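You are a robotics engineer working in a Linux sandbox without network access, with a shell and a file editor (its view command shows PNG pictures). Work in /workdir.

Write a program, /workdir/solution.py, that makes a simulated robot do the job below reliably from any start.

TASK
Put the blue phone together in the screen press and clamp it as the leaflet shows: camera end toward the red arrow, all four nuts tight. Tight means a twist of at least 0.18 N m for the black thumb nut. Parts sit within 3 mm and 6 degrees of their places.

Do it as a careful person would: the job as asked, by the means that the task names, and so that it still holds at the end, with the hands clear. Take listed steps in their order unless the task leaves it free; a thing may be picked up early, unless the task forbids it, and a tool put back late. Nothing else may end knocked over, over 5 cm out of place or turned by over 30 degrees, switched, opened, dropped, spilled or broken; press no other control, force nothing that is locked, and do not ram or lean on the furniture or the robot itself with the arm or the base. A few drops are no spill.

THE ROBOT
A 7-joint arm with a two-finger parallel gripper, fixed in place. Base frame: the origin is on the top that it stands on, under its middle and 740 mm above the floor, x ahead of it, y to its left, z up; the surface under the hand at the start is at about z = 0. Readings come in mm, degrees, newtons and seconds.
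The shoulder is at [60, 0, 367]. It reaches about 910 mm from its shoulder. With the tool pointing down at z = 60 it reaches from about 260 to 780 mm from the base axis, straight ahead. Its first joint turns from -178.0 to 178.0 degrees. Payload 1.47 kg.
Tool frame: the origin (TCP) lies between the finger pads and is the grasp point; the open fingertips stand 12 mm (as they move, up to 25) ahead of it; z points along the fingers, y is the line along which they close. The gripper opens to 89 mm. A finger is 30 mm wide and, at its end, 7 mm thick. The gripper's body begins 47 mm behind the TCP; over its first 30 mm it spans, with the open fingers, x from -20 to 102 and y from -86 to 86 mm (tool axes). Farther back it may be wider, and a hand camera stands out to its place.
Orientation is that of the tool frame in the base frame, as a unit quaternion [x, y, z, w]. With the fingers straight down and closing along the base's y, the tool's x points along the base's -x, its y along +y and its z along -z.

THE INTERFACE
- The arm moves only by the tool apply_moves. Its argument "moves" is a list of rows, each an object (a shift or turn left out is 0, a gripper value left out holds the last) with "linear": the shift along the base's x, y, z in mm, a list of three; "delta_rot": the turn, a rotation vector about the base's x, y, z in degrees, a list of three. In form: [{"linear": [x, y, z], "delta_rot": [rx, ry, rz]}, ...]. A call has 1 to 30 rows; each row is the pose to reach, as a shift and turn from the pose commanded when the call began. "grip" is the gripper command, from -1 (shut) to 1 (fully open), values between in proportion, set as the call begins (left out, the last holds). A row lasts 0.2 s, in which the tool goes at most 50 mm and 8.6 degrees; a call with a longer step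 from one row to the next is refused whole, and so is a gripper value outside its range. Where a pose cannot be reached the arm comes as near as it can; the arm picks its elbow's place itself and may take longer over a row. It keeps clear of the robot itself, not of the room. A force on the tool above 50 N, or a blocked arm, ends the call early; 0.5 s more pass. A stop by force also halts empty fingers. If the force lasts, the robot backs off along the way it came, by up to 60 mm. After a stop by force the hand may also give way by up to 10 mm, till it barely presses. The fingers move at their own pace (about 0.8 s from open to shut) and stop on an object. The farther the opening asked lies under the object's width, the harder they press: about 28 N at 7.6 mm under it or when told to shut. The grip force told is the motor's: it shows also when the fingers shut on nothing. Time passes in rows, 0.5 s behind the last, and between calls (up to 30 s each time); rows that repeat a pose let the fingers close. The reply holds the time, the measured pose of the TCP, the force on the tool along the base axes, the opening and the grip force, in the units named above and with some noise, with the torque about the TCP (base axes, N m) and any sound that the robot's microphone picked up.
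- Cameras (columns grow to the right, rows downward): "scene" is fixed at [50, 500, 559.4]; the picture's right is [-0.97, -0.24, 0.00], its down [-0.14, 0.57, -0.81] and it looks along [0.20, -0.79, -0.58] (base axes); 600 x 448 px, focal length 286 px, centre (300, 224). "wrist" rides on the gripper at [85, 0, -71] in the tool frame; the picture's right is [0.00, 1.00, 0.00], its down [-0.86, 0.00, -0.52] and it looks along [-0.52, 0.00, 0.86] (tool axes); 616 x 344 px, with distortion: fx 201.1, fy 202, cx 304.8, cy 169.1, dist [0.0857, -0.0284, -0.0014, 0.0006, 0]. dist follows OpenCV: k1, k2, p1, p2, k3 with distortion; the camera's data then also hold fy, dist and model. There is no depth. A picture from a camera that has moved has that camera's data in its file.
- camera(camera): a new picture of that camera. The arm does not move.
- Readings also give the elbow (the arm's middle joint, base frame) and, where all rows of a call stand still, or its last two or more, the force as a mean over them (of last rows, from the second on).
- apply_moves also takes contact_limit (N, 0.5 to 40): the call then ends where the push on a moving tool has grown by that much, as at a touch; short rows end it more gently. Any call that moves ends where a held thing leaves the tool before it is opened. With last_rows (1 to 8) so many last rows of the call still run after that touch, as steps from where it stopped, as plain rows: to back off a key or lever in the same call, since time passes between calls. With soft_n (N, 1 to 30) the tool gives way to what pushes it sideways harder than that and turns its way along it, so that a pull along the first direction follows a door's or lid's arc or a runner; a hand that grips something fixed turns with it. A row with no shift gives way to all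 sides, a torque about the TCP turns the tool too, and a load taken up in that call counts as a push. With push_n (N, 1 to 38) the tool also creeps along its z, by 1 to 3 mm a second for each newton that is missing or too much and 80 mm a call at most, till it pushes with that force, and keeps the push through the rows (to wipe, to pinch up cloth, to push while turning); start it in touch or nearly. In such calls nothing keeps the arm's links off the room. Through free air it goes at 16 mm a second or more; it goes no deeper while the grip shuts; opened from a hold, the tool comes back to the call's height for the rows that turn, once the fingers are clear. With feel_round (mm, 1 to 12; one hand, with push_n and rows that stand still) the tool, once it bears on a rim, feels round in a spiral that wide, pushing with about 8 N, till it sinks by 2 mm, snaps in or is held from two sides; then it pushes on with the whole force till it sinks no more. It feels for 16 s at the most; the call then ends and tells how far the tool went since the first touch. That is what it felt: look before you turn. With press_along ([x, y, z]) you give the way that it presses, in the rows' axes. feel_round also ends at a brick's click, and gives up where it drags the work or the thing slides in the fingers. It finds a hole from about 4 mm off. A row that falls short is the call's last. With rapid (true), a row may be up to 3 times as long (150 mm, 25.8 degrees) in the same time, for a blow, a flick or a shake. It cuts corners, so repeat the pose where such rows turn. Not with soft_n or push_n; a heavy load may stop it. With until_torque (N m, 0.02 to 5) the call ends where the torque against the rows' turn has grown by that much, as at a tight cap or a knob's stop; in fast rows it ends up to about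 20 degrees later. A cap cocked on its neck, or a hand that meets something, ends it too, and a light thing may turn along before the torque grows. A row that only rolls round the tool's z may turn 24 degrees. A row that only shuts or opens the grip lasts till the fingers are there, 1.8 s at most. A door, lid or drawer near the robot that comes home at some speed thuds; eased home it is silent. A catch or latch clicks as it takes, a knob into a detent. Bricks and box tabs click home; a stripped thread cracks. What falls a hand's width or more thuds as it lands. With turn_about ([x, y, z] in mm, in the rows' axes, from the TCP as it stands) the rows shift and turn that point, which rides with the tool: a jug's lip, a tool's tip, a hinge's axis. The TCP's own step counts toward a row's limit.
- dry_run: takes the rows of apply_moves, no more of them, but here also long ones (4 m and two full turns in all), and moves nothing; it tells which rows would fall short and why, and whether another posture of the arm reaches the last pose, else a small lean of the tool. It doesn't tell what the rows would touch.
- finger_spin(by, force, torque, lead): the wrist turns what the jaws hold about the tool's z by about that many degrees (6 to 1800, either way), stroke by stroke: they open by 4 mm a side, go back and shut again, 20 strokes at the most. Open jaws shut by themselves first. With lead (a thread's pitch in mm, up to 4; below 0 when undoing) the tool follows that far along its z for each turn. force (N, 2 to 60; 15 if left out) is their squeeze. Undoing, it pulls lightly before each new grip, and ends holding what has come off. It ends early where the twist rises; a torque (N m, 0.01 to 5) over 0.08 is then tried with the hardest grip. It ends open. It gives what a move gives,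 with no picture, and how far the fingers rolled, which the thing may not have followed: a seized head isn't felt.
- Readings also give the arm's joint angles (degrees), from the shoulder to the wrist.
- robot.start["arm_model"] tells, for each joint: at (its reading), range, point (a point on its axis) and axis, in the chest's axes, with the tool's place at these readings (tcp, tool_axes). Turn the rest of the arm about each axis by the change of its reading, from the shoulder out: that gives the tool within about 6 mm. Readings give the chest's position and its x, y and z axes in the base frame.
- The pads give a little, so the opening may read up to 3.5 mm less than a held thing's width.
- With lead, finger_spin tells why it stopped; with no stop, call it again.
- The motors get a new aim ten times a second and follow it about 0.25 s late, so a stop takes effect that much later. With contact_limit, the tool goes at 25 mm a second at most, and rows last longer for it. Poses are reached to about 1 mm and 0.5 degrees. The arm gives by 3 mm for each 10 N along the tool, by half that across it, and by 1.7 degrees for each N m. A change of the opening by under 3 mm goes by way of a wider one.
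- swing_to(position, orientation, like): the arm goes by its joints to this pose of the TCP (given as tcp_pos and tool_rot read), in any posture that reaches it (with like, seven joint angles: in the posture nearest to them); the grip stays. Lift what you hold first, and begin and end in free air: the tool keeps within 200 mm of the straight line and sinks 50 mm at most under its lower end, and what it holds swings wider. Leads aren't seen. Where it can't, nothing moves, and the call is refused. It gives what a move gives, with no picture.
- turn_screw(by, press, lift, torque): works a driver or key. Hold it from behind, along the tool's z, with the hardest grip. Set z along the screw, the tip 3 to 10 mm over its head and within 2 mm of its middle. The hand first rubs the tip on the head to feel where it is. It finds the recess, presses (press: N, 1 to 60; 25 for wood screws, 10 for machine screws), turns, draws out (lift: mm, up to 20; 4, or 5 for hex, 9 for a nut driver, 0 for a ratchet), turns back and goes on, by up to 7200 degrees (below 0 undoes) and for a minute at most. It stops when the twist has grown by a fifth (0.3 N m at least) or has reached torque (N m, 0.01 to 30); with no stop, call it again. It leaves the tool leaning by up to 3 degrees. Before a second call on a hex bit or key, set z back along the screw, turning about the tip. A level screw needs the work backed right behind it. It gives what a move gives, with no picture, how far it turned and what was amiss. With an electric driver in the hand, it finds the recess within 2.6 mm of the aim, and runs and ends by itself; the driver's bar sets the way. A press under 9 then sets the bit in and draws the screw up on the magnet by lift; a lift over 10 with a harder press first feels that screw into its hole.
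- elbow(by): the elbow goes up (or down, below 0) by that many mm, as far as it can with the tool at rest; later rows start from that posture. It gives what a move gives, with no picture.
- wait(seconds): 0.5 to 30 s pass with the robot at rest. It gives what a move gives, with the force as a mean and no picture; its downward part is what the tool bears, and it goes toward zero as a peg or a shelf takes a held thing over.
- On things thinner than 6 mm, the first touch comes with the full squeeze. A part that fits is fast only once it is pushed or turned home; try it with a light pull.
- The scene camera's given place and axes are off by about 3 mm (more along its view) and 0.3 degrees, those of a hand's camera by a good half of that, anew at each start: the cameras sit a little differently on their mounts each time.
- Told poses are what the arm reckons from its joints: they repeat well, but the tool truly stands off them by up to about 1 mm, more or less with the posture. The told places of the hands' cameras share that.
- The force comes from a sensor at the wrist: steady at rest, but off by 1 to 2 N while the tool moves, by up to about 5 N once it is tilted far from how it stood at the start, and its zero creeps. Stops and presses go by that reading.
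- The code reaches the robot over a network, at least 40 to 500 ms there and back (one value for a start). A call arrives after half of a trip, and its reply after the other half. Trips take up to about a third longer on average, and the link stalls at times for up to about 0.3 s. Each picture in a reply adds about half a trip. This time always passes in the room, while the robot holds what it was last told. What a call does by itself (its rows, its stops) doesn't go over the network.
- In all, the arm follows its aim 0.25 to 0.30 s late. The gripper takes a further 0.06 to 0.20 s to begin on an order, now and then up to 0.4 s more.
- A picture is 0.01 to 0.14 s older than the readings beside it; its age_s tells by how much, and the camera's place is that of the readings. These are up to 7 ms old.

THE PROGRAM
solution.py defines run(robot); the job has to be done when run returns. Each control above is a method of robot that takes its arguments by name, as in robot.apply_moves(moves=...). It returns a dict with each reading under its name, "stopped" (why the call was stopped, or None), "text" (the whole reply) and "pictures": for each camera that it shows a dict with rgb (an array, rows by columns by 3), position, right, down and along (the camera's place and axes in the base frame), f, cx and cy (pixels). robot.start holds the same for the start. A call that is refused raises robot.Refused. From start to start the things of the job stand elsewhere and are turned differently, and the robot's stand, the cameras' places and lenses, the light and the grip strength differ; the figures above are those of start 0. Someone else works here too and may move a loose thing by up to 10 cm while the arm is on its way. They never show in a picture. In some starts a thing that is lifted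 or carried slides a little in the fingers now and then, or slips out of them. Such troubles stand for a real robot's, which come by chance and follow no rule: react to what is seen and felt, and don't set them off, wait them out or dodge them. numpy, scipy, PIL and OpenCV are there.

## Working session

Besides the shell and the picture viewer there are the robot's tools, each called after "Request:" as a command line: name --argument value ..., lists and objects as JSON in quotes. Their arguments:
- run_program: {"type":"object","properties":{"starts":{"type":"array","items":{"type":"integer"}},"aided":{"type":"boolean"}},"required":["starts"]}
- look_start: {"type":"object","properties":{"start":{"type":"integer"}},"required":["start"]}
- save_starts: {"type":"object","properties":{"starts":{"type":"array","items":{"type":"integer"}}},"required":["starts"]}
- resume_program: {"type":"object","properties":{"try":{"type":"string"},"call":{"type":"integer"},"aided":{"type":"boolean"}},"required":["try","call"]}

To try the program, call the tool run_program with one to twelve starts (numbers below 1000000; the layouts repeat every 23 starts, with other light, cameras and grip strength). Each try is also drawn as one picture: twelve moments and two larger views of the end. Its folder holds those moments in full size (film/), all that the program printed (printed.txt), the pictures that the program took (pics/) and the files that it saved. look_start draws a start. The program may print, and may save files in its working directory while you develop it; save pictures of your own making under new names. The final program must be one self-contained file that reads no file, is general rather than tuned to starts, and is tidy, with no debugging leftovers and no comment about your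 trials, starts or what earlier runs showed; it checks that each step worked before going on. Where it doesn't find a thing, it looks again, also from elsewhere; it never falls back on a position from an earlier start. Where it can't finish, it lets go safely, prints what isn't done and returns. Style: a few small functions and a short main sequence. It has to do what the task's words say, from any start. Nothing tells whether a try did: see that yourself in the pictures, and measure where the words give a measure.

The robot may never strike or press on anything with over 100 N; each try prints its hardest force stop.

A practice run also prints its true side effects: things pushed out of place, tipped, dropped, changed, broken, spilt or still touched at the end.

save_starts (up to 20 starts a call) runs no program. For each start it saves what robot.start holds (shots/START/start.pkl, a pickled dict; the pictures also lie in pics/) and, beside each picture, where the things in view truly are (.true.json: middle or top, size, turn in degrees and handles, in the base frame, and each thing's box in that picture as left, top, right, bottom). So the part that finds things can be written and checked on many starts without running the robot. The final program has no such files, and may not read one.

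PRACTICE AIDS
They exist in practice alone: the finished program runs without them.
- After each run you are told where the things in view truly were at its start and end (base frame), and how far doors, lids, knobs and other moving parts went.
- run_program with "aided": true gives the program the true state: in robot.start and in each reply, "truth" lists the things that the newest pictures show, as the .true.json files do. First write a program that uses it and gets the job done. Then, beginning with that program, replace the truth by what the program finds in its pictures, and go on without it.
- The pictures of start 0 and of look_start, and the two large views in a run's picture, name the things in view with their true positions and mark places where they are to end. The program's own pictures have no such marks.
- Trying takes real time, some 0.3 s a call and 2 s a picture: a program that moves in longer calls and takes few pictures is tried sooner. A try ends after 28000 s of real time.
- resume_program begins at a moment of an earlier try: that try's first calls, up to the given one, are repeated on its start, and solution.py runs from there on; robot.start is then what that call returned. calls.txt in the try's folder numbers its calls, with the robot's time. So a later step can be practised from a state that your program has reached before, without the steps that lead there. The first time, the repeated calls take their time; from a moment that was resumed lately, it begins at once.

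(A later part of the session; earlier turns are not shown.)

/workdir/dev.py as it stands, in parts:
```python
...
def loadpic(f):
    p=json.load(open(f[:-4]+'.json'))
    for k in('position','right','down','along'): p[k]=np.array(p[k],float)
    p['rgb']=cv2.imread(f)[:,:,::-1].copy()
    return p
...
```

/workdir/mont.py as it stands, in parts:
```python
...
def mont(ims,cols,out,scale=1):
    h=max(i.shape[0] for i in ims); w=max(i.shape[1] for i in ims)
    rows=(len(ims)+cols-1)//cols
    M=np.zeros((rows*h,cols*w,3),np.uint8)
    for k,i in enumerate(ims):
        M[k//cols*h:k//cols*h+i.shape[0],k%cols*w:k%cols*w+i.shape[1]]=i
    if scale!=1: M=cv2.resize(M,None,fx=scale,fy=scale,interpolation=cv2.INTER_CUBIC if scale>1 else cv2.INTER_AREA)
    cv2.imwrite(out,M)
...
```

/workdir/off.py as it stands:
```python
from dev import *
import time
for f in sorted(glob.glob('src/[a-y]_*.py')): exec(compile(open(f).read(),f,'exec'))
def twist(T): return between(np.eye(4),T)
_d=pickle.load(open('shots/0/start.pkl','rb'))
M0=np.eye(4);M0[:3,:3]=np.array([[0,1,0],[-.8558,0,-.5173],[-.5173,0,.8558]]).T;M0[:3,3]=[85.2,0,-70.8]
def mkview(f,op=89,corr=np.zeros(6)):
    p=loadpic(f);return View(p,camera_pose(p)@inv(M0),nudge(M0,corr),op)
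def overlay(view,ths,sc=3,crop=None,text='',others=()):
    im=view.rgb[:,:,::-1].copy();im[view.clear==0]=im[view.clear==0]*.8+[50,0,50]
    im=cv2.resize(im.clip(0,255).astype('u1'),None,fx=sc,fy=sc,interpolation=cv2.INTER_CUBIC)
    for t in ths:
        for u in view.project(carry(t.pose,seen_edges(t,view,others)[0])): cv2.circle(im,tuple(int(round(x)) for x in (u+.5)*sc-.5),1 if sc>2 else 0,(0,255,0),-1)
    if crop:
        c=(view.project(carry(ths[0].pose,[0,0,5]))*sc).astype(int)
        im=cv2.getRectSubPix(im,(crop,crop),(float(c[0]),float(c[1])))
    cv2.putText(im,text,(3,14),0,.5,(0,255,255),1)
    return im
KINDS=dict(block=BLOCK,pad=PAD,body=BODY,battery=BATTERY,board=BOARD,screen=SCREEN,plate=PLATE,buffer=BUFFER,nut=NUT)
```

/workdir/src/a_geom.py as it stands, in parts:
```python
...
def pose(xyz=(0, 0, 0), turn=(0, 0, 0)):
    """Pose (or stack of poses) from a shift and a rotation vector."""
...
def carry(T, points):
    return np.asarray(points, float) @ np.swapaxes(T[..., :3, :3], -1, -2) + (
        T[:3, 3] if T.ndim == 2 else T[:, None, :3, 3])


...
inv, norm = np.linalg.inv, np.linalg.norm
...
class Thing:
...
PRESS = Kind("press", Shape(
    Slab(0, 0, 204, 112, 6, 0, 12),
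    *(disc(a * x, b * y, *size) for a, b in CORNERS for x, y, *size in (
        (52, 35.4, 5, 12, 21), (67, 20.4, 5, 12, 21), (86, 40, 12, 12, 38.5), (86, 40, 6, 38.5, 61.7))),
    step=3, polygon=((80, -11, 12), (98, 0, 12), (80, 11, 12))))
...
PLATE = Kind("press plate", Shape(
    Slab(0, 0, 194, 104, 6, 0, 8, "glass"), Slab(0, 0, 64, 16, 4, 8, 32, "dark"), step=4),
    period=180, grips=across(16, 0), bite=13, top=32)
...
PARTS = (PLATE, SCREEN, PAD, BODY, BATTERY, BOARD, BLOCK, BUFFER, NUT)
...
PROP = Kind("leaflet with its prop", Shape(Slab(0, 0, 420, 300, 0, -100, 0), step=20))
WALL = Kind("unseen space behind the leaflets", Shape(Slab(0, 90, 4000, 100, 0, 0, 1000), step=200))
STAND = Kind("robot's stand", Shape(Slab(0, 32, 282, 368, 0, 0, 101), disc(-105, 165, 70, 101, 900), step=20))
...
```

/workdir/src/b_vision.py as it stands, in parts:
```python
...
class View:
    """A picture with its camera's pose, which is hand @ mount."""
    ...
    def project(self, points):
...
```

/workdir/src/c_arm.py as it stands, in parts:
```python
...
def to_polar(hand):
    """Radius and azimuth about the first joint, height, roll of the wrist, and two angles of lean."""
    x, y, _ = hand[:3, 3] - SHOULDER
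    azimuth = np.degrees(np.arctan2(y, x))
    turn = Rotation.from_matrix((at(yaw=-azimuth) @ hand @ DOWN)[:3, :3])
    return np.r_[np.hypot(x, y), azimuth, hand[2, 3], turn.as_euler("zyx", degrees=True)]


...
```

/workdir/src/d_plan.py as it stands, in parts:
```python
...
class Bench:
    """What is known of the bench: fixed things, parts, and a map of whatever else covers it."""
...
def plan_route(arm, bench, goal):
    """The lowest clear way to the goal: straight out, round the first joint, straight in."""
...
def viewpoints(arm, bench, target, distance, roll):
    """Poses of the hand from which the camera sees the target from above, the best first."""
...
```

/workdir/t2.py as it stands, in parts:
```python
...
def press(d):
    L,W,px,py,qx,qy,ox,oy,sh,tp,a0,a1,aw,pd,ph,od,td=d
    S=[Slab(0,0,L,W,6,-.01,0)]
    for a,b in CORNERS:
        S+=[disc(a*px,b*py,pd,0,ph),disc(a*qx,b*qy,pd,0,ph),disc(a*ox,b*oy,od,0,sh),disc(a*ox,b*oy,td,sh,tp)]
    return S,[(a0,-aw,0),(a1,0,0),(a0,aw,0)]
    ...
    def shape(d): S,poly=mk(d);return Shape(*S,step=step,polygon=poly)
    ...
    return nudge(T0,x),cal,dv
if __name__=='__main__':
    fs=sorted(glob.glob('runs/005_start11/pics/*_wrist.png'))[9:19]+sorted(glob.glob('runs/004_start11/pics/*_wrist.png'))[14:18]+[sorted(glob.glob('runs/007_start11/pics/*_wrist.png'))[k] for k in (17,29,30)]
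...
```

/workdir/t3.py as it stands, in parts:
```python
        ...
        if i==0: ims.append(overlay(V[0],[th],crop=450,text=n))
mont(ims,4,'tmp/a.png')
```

Request:
run_program --starts '[0,3,5,11]' --aided true

```text
start 0: the program ran to its end; ended at 249 s after 121 calls; force stops 0; side effects: none; picture: runs/012_start0/film.png
truly, at the start (base frame, mm): cream corner block middle [431.0, 74.0, 11.0], turned 61.0 degrees; cream corner block middle [474.0, 261.0, 11.0], turned -175.0 degrees; cream corner block middle [461.0, 120.0, 11.0], turned -156.0 degrees; cream corner block middle [539.0, 235.0, 11.0], turned -149.0 degrees; red press pad middle [323.0, -252.0, 4.0], turned 44.0 degrees; red press pad middle [369.0, -16.0, 4.0], turned -145.0 degrees; blue phone body middle [574.0, -293.0, 4.0], turned 50.0 degrees; small main board middle [769.0, -262.0, 7.0], turned -54.0 degrees; slim black battery middle [668.0, -218.0, 2.0], turned -36.0 degrees; white touch screen middle [670.0, -330.0, 10.0], turned 45.0 degrees; clear press plate middle [592.0, -35.0, 16.0], turned -58.0 degrees; yellow buffer middle [483.0, 50.0, 5.0], turned -89.0 degrees; yellow buffer middle [519.0, 125.0, 5.0], turned -112.0 degrees; yellow buffer middle [435.0, 173.0, 5.0], turned -120.0 degrees; yellow buffer middle [382.0, 113.0, 5.0], turned -13.0 degrees; black thumb nut middle [717.0, -116.0, 7.0], turned -140.0 degrees
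truly, at the end (base frame, mm): cream corner block middle [431.0, 74.0, 11.0], turned 61.0 degrees; cream corner block middle [474.0, 261.0, 11.0], turned -175.0 degrees; cream corner block middle [461.0, 120.0, 11.0], turned -156.0 degrees; cream corner block middle [539.0, 235.0, 11.0], turned -149.0 degrees; red press pad middle [323.0, -252.0, 4.0], turned 44.0 degrees; red press pad middle [369.0, -16.0, 4.0], turned -145.0 degrees; blue phone body middle [574.0, -293.0, 4.0], turned 50.0 degrees; small main board middle [769.0, -262.0, 7.0], turned -54.0 degrees; slim black battery middle [668.0, -218.0, 2.0], turned -36.0 degrees; white touch screen middle [670.0, -330.0, 10.0], turned 45.0 degrees; clear press plate middle [592.0, -35.0, 16.0], turned -58.0 degrees; yellow buffer middle [483.0, 50.0, 5.0], turned -89.0 degrees; yellow buffer middle [519.0, 125.0, 5.0], turned -112.0 degrees; yellow buffer middle [435.0, 173.0, 5.0], turned -120.0 degrees; yellow buffer middle [382.0, 113.0, 5.0], turned -13.0 degrees; black thumb nut middle [717.0, -116.0, 7.0], turned -140.0 degrees
[-0.74, -0.75, -0.51, -0.06, -0.19, -0.01]
[('plate', [85]), ('screen', [91]), ('pad', [97, 97]), ('body', [66]), ('battery', [83]), ('board', [64]), ('block', [89, 83, 92, 90]), ('buffer', [93, 94, 94, 96]), ('nut', [58, 50, 84, 94, 97, 84])]
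calls 121 cpu 92

start 3: the program ran to its end; ended at 55 s after 26 calls; force stops 0; side effects: none; picture: runs/012_start3/film.png
truly, at the start (base frame, mm): cream corner block middle [160.0, 465.0, 11.0], turned -14.0 degrees; cream corner block middle [379.0, 465.0, 11.0], turned 105.0 degrees; cream corner block middle [524.0, 401.0, 11.0], turned -3.0 degrees; cream corner block middle [375.0, 392.0, 11.0], turned 73.0 degrees; red press pad middle [242.0, 308.0, 4.0], turned -14.0 degrees; red press pad middle [263.0, 399.0, 4.0], turned 2.0 degrees; blue phone body middle [285.0, -185.0, 4.0], turned 178.0 degrees; small main board middle [372.0, -97.0, 12.0], turned -85.0 degrees; slim black battery middle [392.0, 6.0, 10.0], turned -97.0 degrees; white touch screen middle [231.0, -102.0, 10.0], turned 3.0 degrees; clear press plate middle [389.0, 178.0, 16.0], turned -98.0 degrees; yellow buffer middle [73.0, 448.0, 5.0], turned 87.0 degrees; yellow buffer middle [353.0, 325.0, 5.0], turned -3.0 degrees; yellow buffer middle [439.0, 405.0, 5.0], turned -12.0 degrees; yellow buffer middle [120.0, 252.0, 5.0], turned -170.0 degrees; black thumb nut middle [434.0, -66.0, 7.0], turned 144.0 degrees
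truly, at the end (base frame, mm): cream corner block middle [160.0, 465.0, 11.0], turned -14.0 degrees; cream corner block middle [379.0, 465.0, 11.0], turned 105.0 degrees; cream corner block middle [524.0, 401.0, 11.0], turned -3.0 degrees; cream corner block middle [375.0, 392.0, 11.0], turned 73.0 degrees; red press pad middle [242.0, 308.0, 4.0], turned -14.0 degrees; red press pad middle [263.0, 399.0, 4.0], turned 2.0 degrees; blue phone body middle [285.0, -185.0, 4.0], turned 178.0 degrees; small main board middle [372.0, -97.0, 12.0], turned -85.0 degrees; slim black battery middle [392.0, 6.0, 10.0], turned -97.0 degrees; white touch screen middle [231.0, -102.0, 10.0], turned 3.0 degrees; clear press plate middle [389.0, 178.0, 16.0], turned -98.0 degrees; yellow buffer middle [73.0, 448.0, 5.0], turned 87.0 degrees; yellow buffer middle [353.0, 325.0, 5.0], turned -3.0 degrees; yellow buffer middle [439.0, 405.0, 5.0], turned -12.0 degrees; yellow buffer middle [120.0, 252.0, 5.0], turned -170.0 degrees; black thumb nut middle [434.0, -66.0, 7.0], turned 144.0 degrees
Traceback (most recent call last):
  File "solution.py", line 977, in run
    try: _run(_Rob(robot))
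         ~~~~^^^^^^^^^^^^^
  File "solution.py", line 915, in run
    bench=find_press(arm);gauge_press(arm,bench);print(between(m,arm.mount).round(2).tolist());survey(arm,bench)
                          ~~~~~~~~~~~^^^^^^^^^^^
  File "solution.py", line 966, in w
    try: r=f(*a,**k)
           ~^^^^^^^^
  File "solution.py", line 877, in gauge_press
    raise Setback("the press cannot be seen from close by")
<run_path>.Setback: the press cannot be seen from close by

calls 26 cpu 3

start 5: the program ran to its end; ended at 212 s after 117 calls; force stops 0; side effects: none; picture: runs/012_start5/film.png
truly, at the start (base frame, mm): cream corner block middle [351.0, 157.0, 11.0], turned -79.0 degrees; cream corner block middle [391.0, -220.0, 11.0], turned -43.0 degrees; cream corner block middle [408.0, 212.0, 11.0], turned 110.0 degrees; cream corner block middle [464.0, 289.0, 11.0], turned -97.0 degrees; red press pad middle [342.0, -89.0, 4.0], turned 67.0 degrees; red press pad middle [400.0, 99.0, 4.0], turned 47.0 degrees; blue phone body middle [477.0, -425.0, 4.0], turned -58.0 degrees; small main board middle [779.0, -222.0, 10.0], turned -37.0 degrees; slim black battery middle [656.0, -199.0, 2.0], turned -59.0 degrees; white touch screen middle [545.0, -391.0, 6.0], turned 28.0 degrees; clear press plate middle [587.0, -40.0, 16.0], turned -48.0 degrees; yellow buffer middle [474.0, 49.0, 5.0], turned -133.0 degrees; yellow buffer middle [230.0, -64.0, 5.0], turned 174.0 degrees; yellow buffer middle [515.0, 101.0, 5.0], turned 71.0 degrees; yellow buffer middle [498.0, 148.0, 5.0], turned 107.0 degrees; black thumb nut middle [747.0, -126.0, 7.0], turned -62.0 degrees
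truly, at the end (base frame, mm): cream corner block middle [351.0, 157.0, 11.0], turned -79.0 degrees; cream corner block middle [391.0, -220.0, 11.0], turned -43.0 degrees; red press pad middle [342.0, -89.0, 4.0], turned 67.0 degrees; red press pad middle [400.0, 99.0, 4.0], turned 47.0 degrees; blue phone body middle [477.0, -425.0, 4.0], turned -58.0 degrees; small main board middle [779.0, -222.0, 10.0], turned -37.0 degrees; slim black battery middle [656.0, -199.0, 2.0], turned -59.0 degrees; white touch screen middle [545.0, -391.0, 6.0], turned 28.0 degrees; clear press plate middle [587.0, -40.0, 16.0], turned -48.0 degrees; yellow buffer middle [230.0, -64.0, 5.0], turned 174.0 degrees; black thumb nut middle [747.0, -126.0, 7.0], turned -62.0 degrees; black thumb nut middle [853.0, -195.0, 7.0], turned 164.0 degrees; black thumb nut middle [758.0, -314.0, 7.0], turned 58.0 degrees; black thumb nut middle [630.0, -298.0, 7.0], turned 155.0 degrees; press leaflet middle [734.0, 91.0, 133.0], turned -45.0 degrees; ticketed purple phone middle [941.0, -321.0, 25.0], turned -45.0 degrees
[-0.42, 0.5, 0.98, -0.09, 0.01, 0.0]
[('plate', [80]), ('screen', [82]), ('pad', [61, 93]), ('body', [59]), ('battery', [82]), ('board', [73]), ('block', [87, 68, 80, 85]), ('buffer', [87, 91, 89, 92]), ('nut', [56, 83, 83, 83, 95])]
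calls 117 cpu 93

start 11: the program ran to its end; ended at 218 s after 114 calls; force stops 0; side effects: none; picture: runs/012_start11/film.png
truly, at the start (base frame, mm): cream corner block middle [356.0, -68.0, 11.0], turned -139.0 degrees; cream corner block middle [428.0, -185.0, 11.0], turned -86.0 degrees; cream corner block middle [528.0, -96.0, 11.0], turned 120.0 degrees; cream corner block middle [91.0, -209.0, 11.0], turned -121.0 degrees; red press pad middle [268.0, -189.0, 4.0], turned -10.0 degrees; red press pad middle [243.0, -72.0, 4.0], turned 19.0 degrees; blue phone body middle [82.0, -484.0, 4.0], turned -162.0 degrees; small main board middle [426.0, -602.0, 3.0], turned -78.0 degrees; slim black battery middle [261.0, -518.0, 2.0], turned -79.0 degrees; white touch screen middle [240.0, -606.0, 10.0], turned -2.0 degrees; clear press plate middle [397.0, -354.0, 16.0], turned -88.0 degrees; yellow buffer middle [149.0, -380.0, 5.0], turned 36.0 degrees; yellow buffer middle [315.0, 17.0, 5.0], turned 91.0 degrees; yellow buffer middle [383.0, -126.0, 5.0], turned -124.0 degrees; yellow buffer middle [361.0, -184.0, 5.0], turned 13.0 degrees; black thumb nut middle [458.0, -488.0, 7.0], turned -88.0 degrees
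truly, at the end (base frame, mm): cream corner block middle [356.0, -68.0, 11.0], turned -139.0 degrees; cream corner block middle [428.0, -185.0, 11.0], turned -86.0 degrees; cream corner block middle [528.0, -96.0, 11.0], turned 120.0 degrees; red press pad middle [268.0, -189.0, 4.0], turned -10.0 degrees; red press pad middle [243.0, -72.0, 4.0], turned 19.0 degrees; blue phone body middle [82.0, -484.0, 4.0], turned -162.0 degrees; small main board middle [426.0, -602.0, 3.0], turned -78.0 degrees; slim black battery middle [261.0, -518.0, 2.0], turned -79.0 degrees; white touch screen middle [240.0, -606.0, 10.0], turned -2.0 degrees; clear press plate middle [397.0, -354.0, 16.0], turned -88.0 degrees; yellow buffer middle [383.0, -126.0, 5.0], turned -124.0 degrees; yellow buffer middle [361.0, -184.0, 5.0], turned 13.0 degrees; black thumb nut middle [458.0, -488.0, 7.0], turned -88.0 degrees; black thumb nut middle [617.0, -601.0, 7.0], turned 7.0 degrees; black thumb nut middle [435.0, -548.0, 7.0], turned -176.0 degrees; black thumb nut middle [360.0, -674.0, 7.0], turned 62.0 degrees
[-0.85, -0.13, -3.03, 0.01, 0.28, -0.16]
[('plate', [87]), ('screen', [86]), ('pad', [97, 97]), ('body', [73]), ('battery', [84]), ('board', [74]), ('block', [80, 88, 86, 55, 86]), ('buffer', [91, 95, 92, 91]), ('nut', [56, 83, 96, 68, 68])]
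calls 114 cpu 97
```

```bash
cd /workdir; tail -18 runs/012_start3/log.txt | cut -c1-220 | awk 'NR<5 || NR%4==0'; grep -h dry runs/012_start{0,5,11}/log.txt | cut -c1-150 | head -8; cat > lv.py <<'EOF'
"""lv.py RUN n1 n2 ... : overlays of logged views (after-state). options via env SC (scale), CROP=x,y,z,size"""
from off import *
import sys
ALLK={k.name:k for k in (*PARTS,PRESS,PROP,WALL,STAND)}
def state(run): return pickle.load(open(f'runs/{run}/state.pkl','rb'))
def getview(run,m):
    f=sorted(glob.glob(f'runs/{run}/pics/*{m["n"]:03d}_wrist.png'),key=len)[0]
    return View(loadpic(f),m['hand'],m['mount'],m['op'])
def ths(snap): return [Thing(ALLK[n],p,s,pl) for n,p,s,pl in snap]
def show(run,m,sc=2,which='after',box=None):
    v=getview(run,m);T=ths(m[which]);P=[t for t in T if t.kind in PARTS or t.kind is PRESS]
    im=overlay(v,P,sc=sc,others=[t for t in T if t.kind is not PLATE])
    for t in P:
        u=v.project(t.pose[:3,3])*sc
        if abs(u).max()<5000: cv2.putText(im,'%s %d'%(t.kind.name.split()[-1][:3],t.sureness*100),(int(u[0])+12,int(u[1])-12),0,.45,(255,0,255),1)
    if box: im=im[int(box[1]*sc):int(box[3]*sc),int(box[0]*sc):int(box[2]*sc)].copy()
    cv2.putText(im,f'{run} {m["n"]}',(3,14),0,.5,(0,255,255),1)
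    return im
def chart(run):
    S=state(run);im=cv2.cvtColor(cv2.resize(255-S['clutter'],None,fx=2,fy=2),8)
    for t in ths(S['views'][-1]['after']):
        for p in carry(t.pose,t.kind.shape.rim): cv2.circle(im,tuple(((p-S['grid0'])[:2]/2).astype(int).tolist()),0,(0,0,255) if t.sureness<.6 else (0,160,0))
    return im[::-1]
if __name__=='__main__':
    run=sys.argv[1];S=state(run);sc=float(os.environ.get('SC',1.5));box=os.environ.get('BOX');box=box and eval(box)
    ims=[show(run,min(S['views'],key=lambda m:abs(m['n']-int(n))),sc,os.environ.get('W','before'),box) for n in sys.argv[2:]]
    mont(ims,min(len(ims),int(os.environ.get('C',2))),'tmp/a.png')
EOF
python3 -c "
from lv import *
mont([chart(f'012_start{s}') for s in (0,5,11)],3,'tmp/a.png')"
```

```text
[5]     apply_moves 10 {} 16.1 [328.2, -209.0, 329.6] F [-0.4, 0.3, 0.0] op 88.8 0.1 j7 -36.3 el 554.0
[6]    look (358.5,-233.4,433.1 y-127.8 t1.2)
[7]     apply_moves 10 {} 19.1 [400.1, 0.3, 329.8] F [-0.3, 0.3, 0.2] op 88.8 0.2 j7 -50.8 el 435.9
[8]    look (439.0,-0.1,433.3 y-90.0 t1.3)
[12]    look (357.9,232.8,433.1 y-51.9 t1.1)
[16]     apply_moves 9 {} 35.8 [371.3, 68.0, 202.9] F [-0.3, 0.4, -0.3] op 88.8 0.1 j7 42.0 el 353.9
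[24]     apply_moves 13 {} 52.2 [448.0, -31.2, 203.2] F [-0.1, 0.2, 0.2] op 88.8 0.0 j7 -80.6 el 625.1
[12]    dry would fall short: row 13, 14, 15 (row 13: joint 7 at its end (1 is at the shoulder); short by 5.0 mm and 30.0 degrees; another posture of 
[13]    dry would fall short: row 13, 14, 15 (row 13: joint 7 at its end (1 is at the shoulder); short by 5.0 mm and 32.0 degrees; another posture of 
[14]    dry would fall short: row 13, 14, 15, 16 (row 13: joint 7 at its end (1 is at the shoulder); short by 4.0 mm and 29.0 degrees; another posture
[37]    dry would fall short: row 10, 11 (row 10: the arm would meet the robot's body; short by 41.0 mm and 14.0 degrees; another posture of the arm r
[45]    dry would fall short: row 1, 2, 3, 4, 5 (row 1: the arm would meet the robot's body; short by 12.0 mm and 2.0 degrees; another posture of the 
[46]    dry would fall short: row 2, 3, 4, 5 (row 2: the arm would meet the robot's body; short by 34.0 mm and 3.0 degrees; another posture of the arm
[47]    dry would fall short: row 2, 3, 4, 5 (row 2: the arm would meet the robot's body; short by 53.0 mm and 6.0 degrees; another posture of the arm
[48]    dry would fall short: row 2, 3, 4, 5 (row 2: the arm would meet the robot's body; short by 43.0 mm and 7.0 degrees; another posture of the arm
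```

View /workdir/tmp/a.png

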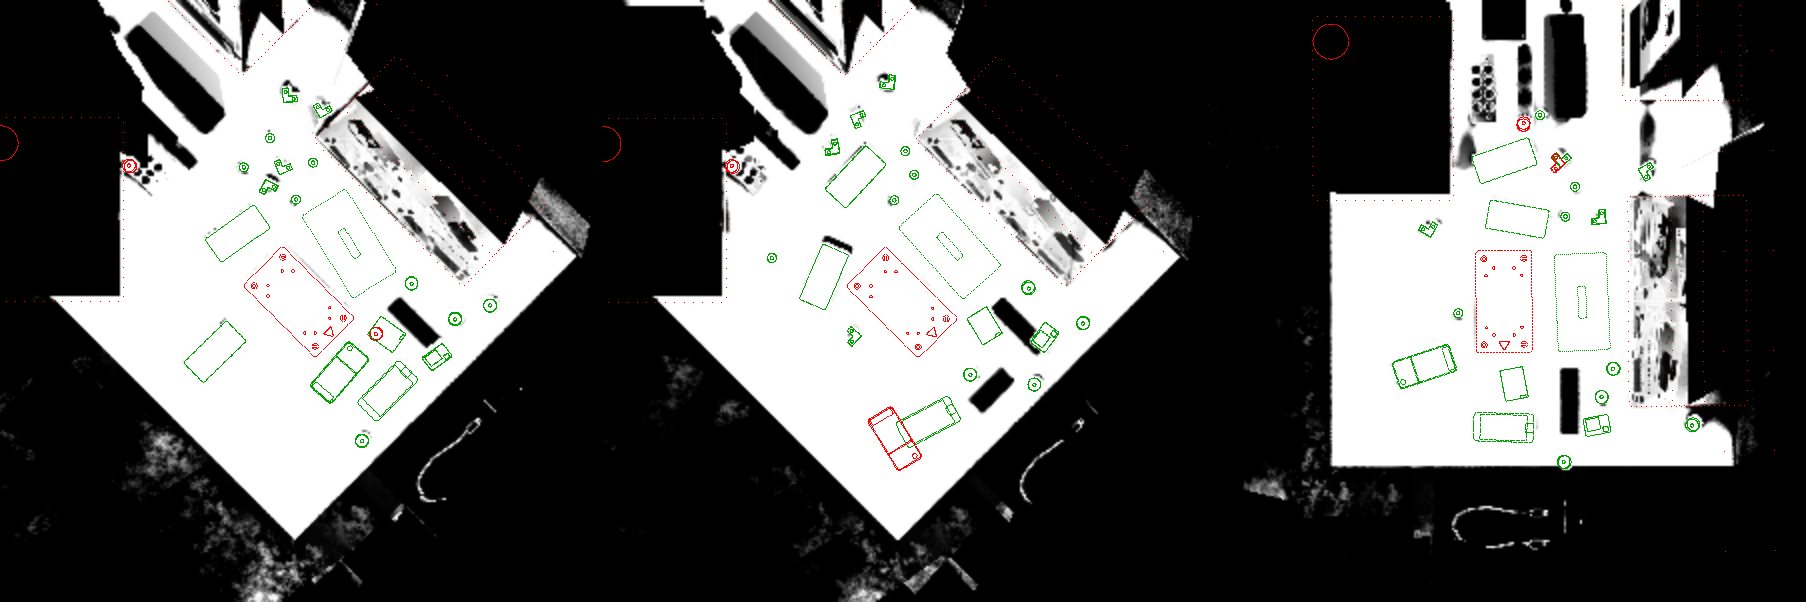

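```bash
cd /workdir && cat >> lv.py <<'EOF'
class FakeArm:
    def __init__(s,m): s.hand=s.aim=m['hand'];s.mount=m['mount'];s.opening=m['op'];s.load=None;s.hold=m['hold']
def restore(run,n=None,which='after'):
    S=state(run);m=S['views'][-1] if n is None else min(S['views'],key=lambda m:abs(m['n']-n));T=ths(m[which])
    b=Bench(T[0],[t for t in T if t.kind is PROP]);b.things=[t for t in T if t.kind in PARTS]
    b.clutter=(S['clutter']/255).astype('f4');b.bulky=cv2.dilate(cv2.erode(cv2.blur(b.clutter,(3,3)),np.ones((9,9))),np.ones((17,17)))
    a=FakeArm(m)
    if m['load']: a.load=min((t for t in b.things if t.kind.name==m['load']),key=lambda t:norm((t.pose-a.hand)[:3,3]))
    return a,b,m
EOF
python3 -c "
from lv import *
a,b,m=restore('012_start3')
print(twist(b.press.pose))
for roll in range(-120,121,40):
    V=viewpoints(a,b,carry(b.press.pose,(0,0,12)),190,roll)
    print(roll,[(to_polar(g).round().astype(int).tolist(),plan_route(a,b,g) is not None) for g in V[:2]])
"; grep bench runs/012_start*/log.txt | cut -c1-200
```

```text
[241.33 143.95  -0.     0.     0.   -90.1 ]
-120 [([260, 52, 113, -114, 8, -11], True), ([253, 53, 121, -126, 9, -2], True)]
-80 [([235, 54, 113, -97, 3, -14], True), ([228, 52, 114, -88, 2, -12], True)]
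-40 [([184, 50, 112, -46, -10, -11], True), ([185, 53, 111, -57, -10, -12], True)]
0 [([176, 44, 114, -23, -12, -5], True), ([177, 30, 117, 29, -7, 9], True)]
40 [([184, 26, 113, 52, -9, 11], True), ([177, 29, 113, 41, -11, 10], True)]
80 [([227, 23, 113, 96, 1, 14], True), ([240, 23, 113, 100, 5, 14], True)]
120 [([234, 22, 115, 105, 3, 12], True), ([249, 25, 121, 119, 0, 7], True)]
runs/012_start0/log.txt:[11] bench press(493.7,-152.4,-0.0 y-44.9 t0.0)s0.00 [('(-611.3,239.8,0.5 y-0.3 t60.1)', np.float64(0.24)), ('(-0.6,250.0,0.9 y0.3 t60.0)', np.float64(0.21))]
runs/012_start11/log.txt:[11] bench press(241.0,-355.8,-0.0 y-89.6 t0.0)s0.00 [('(0.2,249.0,0.8 y-0.1 t60.0)', np.float64(0.29)), ('(-610.6,240.8,1.0 y-0.2 t59.9)', np.float64(0.27))]
runs/012_start3/log.txt:[12] bench press(241.3,144.0,-0.0 y-90.1 t0.0)s0.00 [('(-675.5,304.8,-0.0 y0.3 t60.0)', np.float64(0.18)), ('(5.6,259.6,-0.2 y0.4 t60.1)', np.float64(0.17))]
runs/012_start5/log.txt:[11] bench press(492.1,-151.0,0.0 y-44.7 t0.0)s0.00 [('(0.6,248.9,1.0 y0.3 t60.0)', np.float64(0.27)), ('(-610.3,239.7,0.6 y-0.3 t60.1)', np.float64(0.18))]
```

```bash
cd /workdir && sed -n '1,4p;14,32p' runs/012_start3/log.txt | cut -c1-250; grep -h dry runs/012_start*/log.txt | sed 's/.*(row [0-9]*: //; s/;.*//' | sort | uniq -c; grep -h "stopped\|commanded" runs/012_start*/log.txt | cut -c1-250 | head
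```

```text
[1]     apply_moves 3 {'grip': 1} 1.3 [458.9, 272.1, 329.9] F [-0.2, 0.0, 0.0] op 88.8 0.1 j7 -144.9 el 658.2
[2]     apply_moves 30 {} 8.0 [386.4, -220.0, 330.4] F [-0.4, 0.3, -0.2] op 88.8 0.1 j7 -53.7 el 649.7
[3]     apply_moves 19 {} 13.1 [147.9, -328.4, 329.4] F [-0.4, 0.2, -0.3] op 88.8 0.1 j7 -17.8 el 591.1
[4]    look (157.2,-365.4,433.2 y-164.8 t0.9)
[12] > gauge_press   
[14]     apply_moves 30 {} 33.0 [399.6, 86.5, 113.1] F [-0.1, 0.0, -0.1] op 88.8 0.0 j7 65.6 el 330.9
[16]     apply_moves 9 {} 35.8 [371.3, 68.0, 202.9] F [-0.3, 0.4, -0.3] op 88.8 0.1 j7 42.0 el 353.9
[18]     apply_moves 13 {} 41.1 [357.1, 23.0, 112.5] F [-0.2, 0.5, -0.1] op 88.8 0.0 j7 95.8 el 661.0
[20]     apply_moves 16 {} 45.3 [386.8, -28.3, 203.4] F [-0.4, 0.1, 0.3] op 88.8 0.1 j7 -10.2 el 655.0
[22]     apply_moves 10 {} 48.7 [405.4, -39.1, 112.7] F [0.1, 0.4, 0.1] op 88.8 0.0 j7 -60.0 el 650.1
[24]     apply_moves 13 {} 52.2 [448.0, -31.2, 203.2] F [-0.1, 0.2, 0.2] op 88.8 0.0 j7 -80.6 el 625.1
[26]     apply_moves 8 {} 54.8 [457.0, -32.5, 114.1] F [-0.1, 0.1, 0.0] op 88.8 0.0 j7 -89.0 el 606.2
[26] ! gauge_press Setback('the press cannot be seen from close by')
     14 joint 2, 4 at its end (1 is at the shoulder)
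      1 joint 2, 7 at its end (1 is at the shoulder)
      1 joint 4 at its end (1 is at the shoulder)
      9 joint 7 at its end (1 is at the shoulder)
     32 the arm would meet the robot's body
```

```bash
cd /workdir && sed -n '9,12p' runs/012_start3/log.txt | cut -c1-350; ls runs/012_start3/film
```

```text
[9]     apply_moves 10 {} 22.1 [327.6, 209.3, 329.5] F [-0.1, 0.3, 0.2] op 88.8 0.1 j7 -56.4 el 288.0
[10]    look (357.7,233.1,433.2 y-51.9 t1.1)
[11]     apply_moves 10 {} 23.3 [327.8, 209.0, 329.4] F [-0.2, 0.3, 0.2] op 88.8 0.1 j7 -56.4 el 288.0
[12]    look (357.9,232.8,433.1 y-51.9 t1.1)
00_0s.png
01_8s.png
02_13s.png
03_13s.png
04_19s.png
05_26s.png
06_33s.png
07_41s.png
08_49s.png
09_49s.png
10_55s.png
11_55s.png
```

View /workdir/runs/012_start3/film.png

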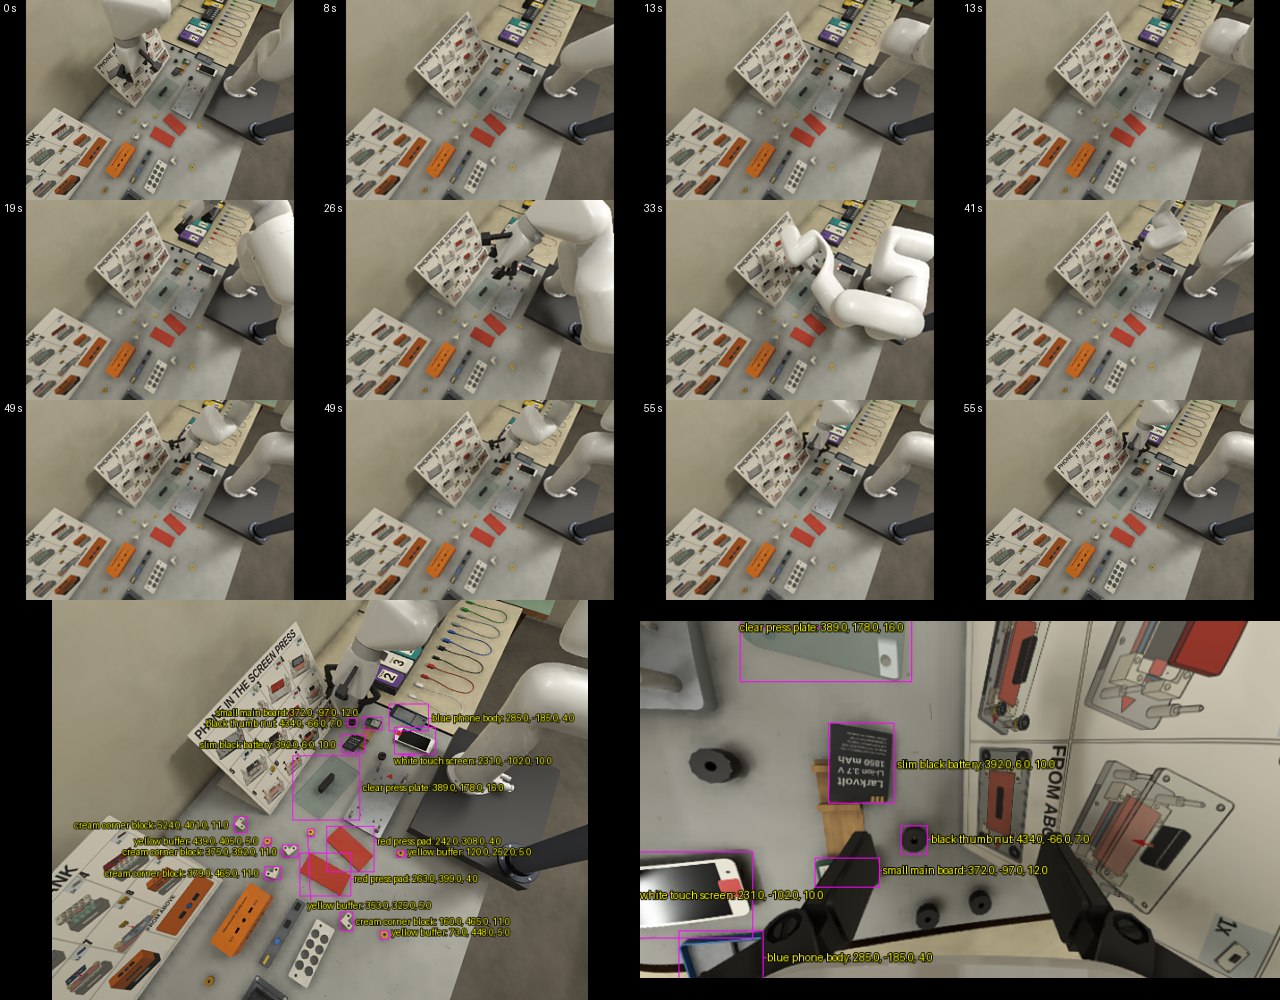

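```bash
cd /workdir && python3 -c "
from lv import *
ims=[]
for run,c in (('012_start5',(342,-89)),('012_start11',(356,-68))):
    last=None
    for m in state(run)['views']:
        cur=[(twist(p).round(1).tolist(),round(float(s),2)) for n,p,s,_ in m['after'] if norm(p[:2,3]-c)<30]
        if cur!=last and cur:
            print(run,m['n'],cur);u=getview(run,m).project(np.r_[c,0]).clip((110,80),(506,264));ims.append(show(run,m,2,box=(u[0]-110,u[1]-80,u[0]+110,u[1]+80)))
        last=cur
mont(ims,4,'tmp/a.png')"
```

```text
012_start5 42 [([335.9, -110.6, -5.6, -0.6, -1.1, 67.2], 0.77)]Traceback (most recent call last):
  File "<string>", line 9, in <module>
    print(run,m['n'],cur);u=getview(run,m).project(np.r_[c,0]).clip((110,80),(506,264));ims.append(show(run,m,2,box=(u[0]-110,u[1]-80,u[0]+110,u[1]+80)))
                            ~~~~~~~^^^^^^^
  File "/workdir/lv.py", line 7, in getview
    f=sorted(glob.glob(f'runs/{run}/pics/*{m["n"]:03d}_wrist.png'),key=len)[0]
      ~~~~~~~~~~~~~~~~~~~~~~~~~~~~~~~~~~~~~~~~~~~~~~~~~~~~~~~~~~~~~~~~~~~~~^^^
IndexError: list index out of range
```

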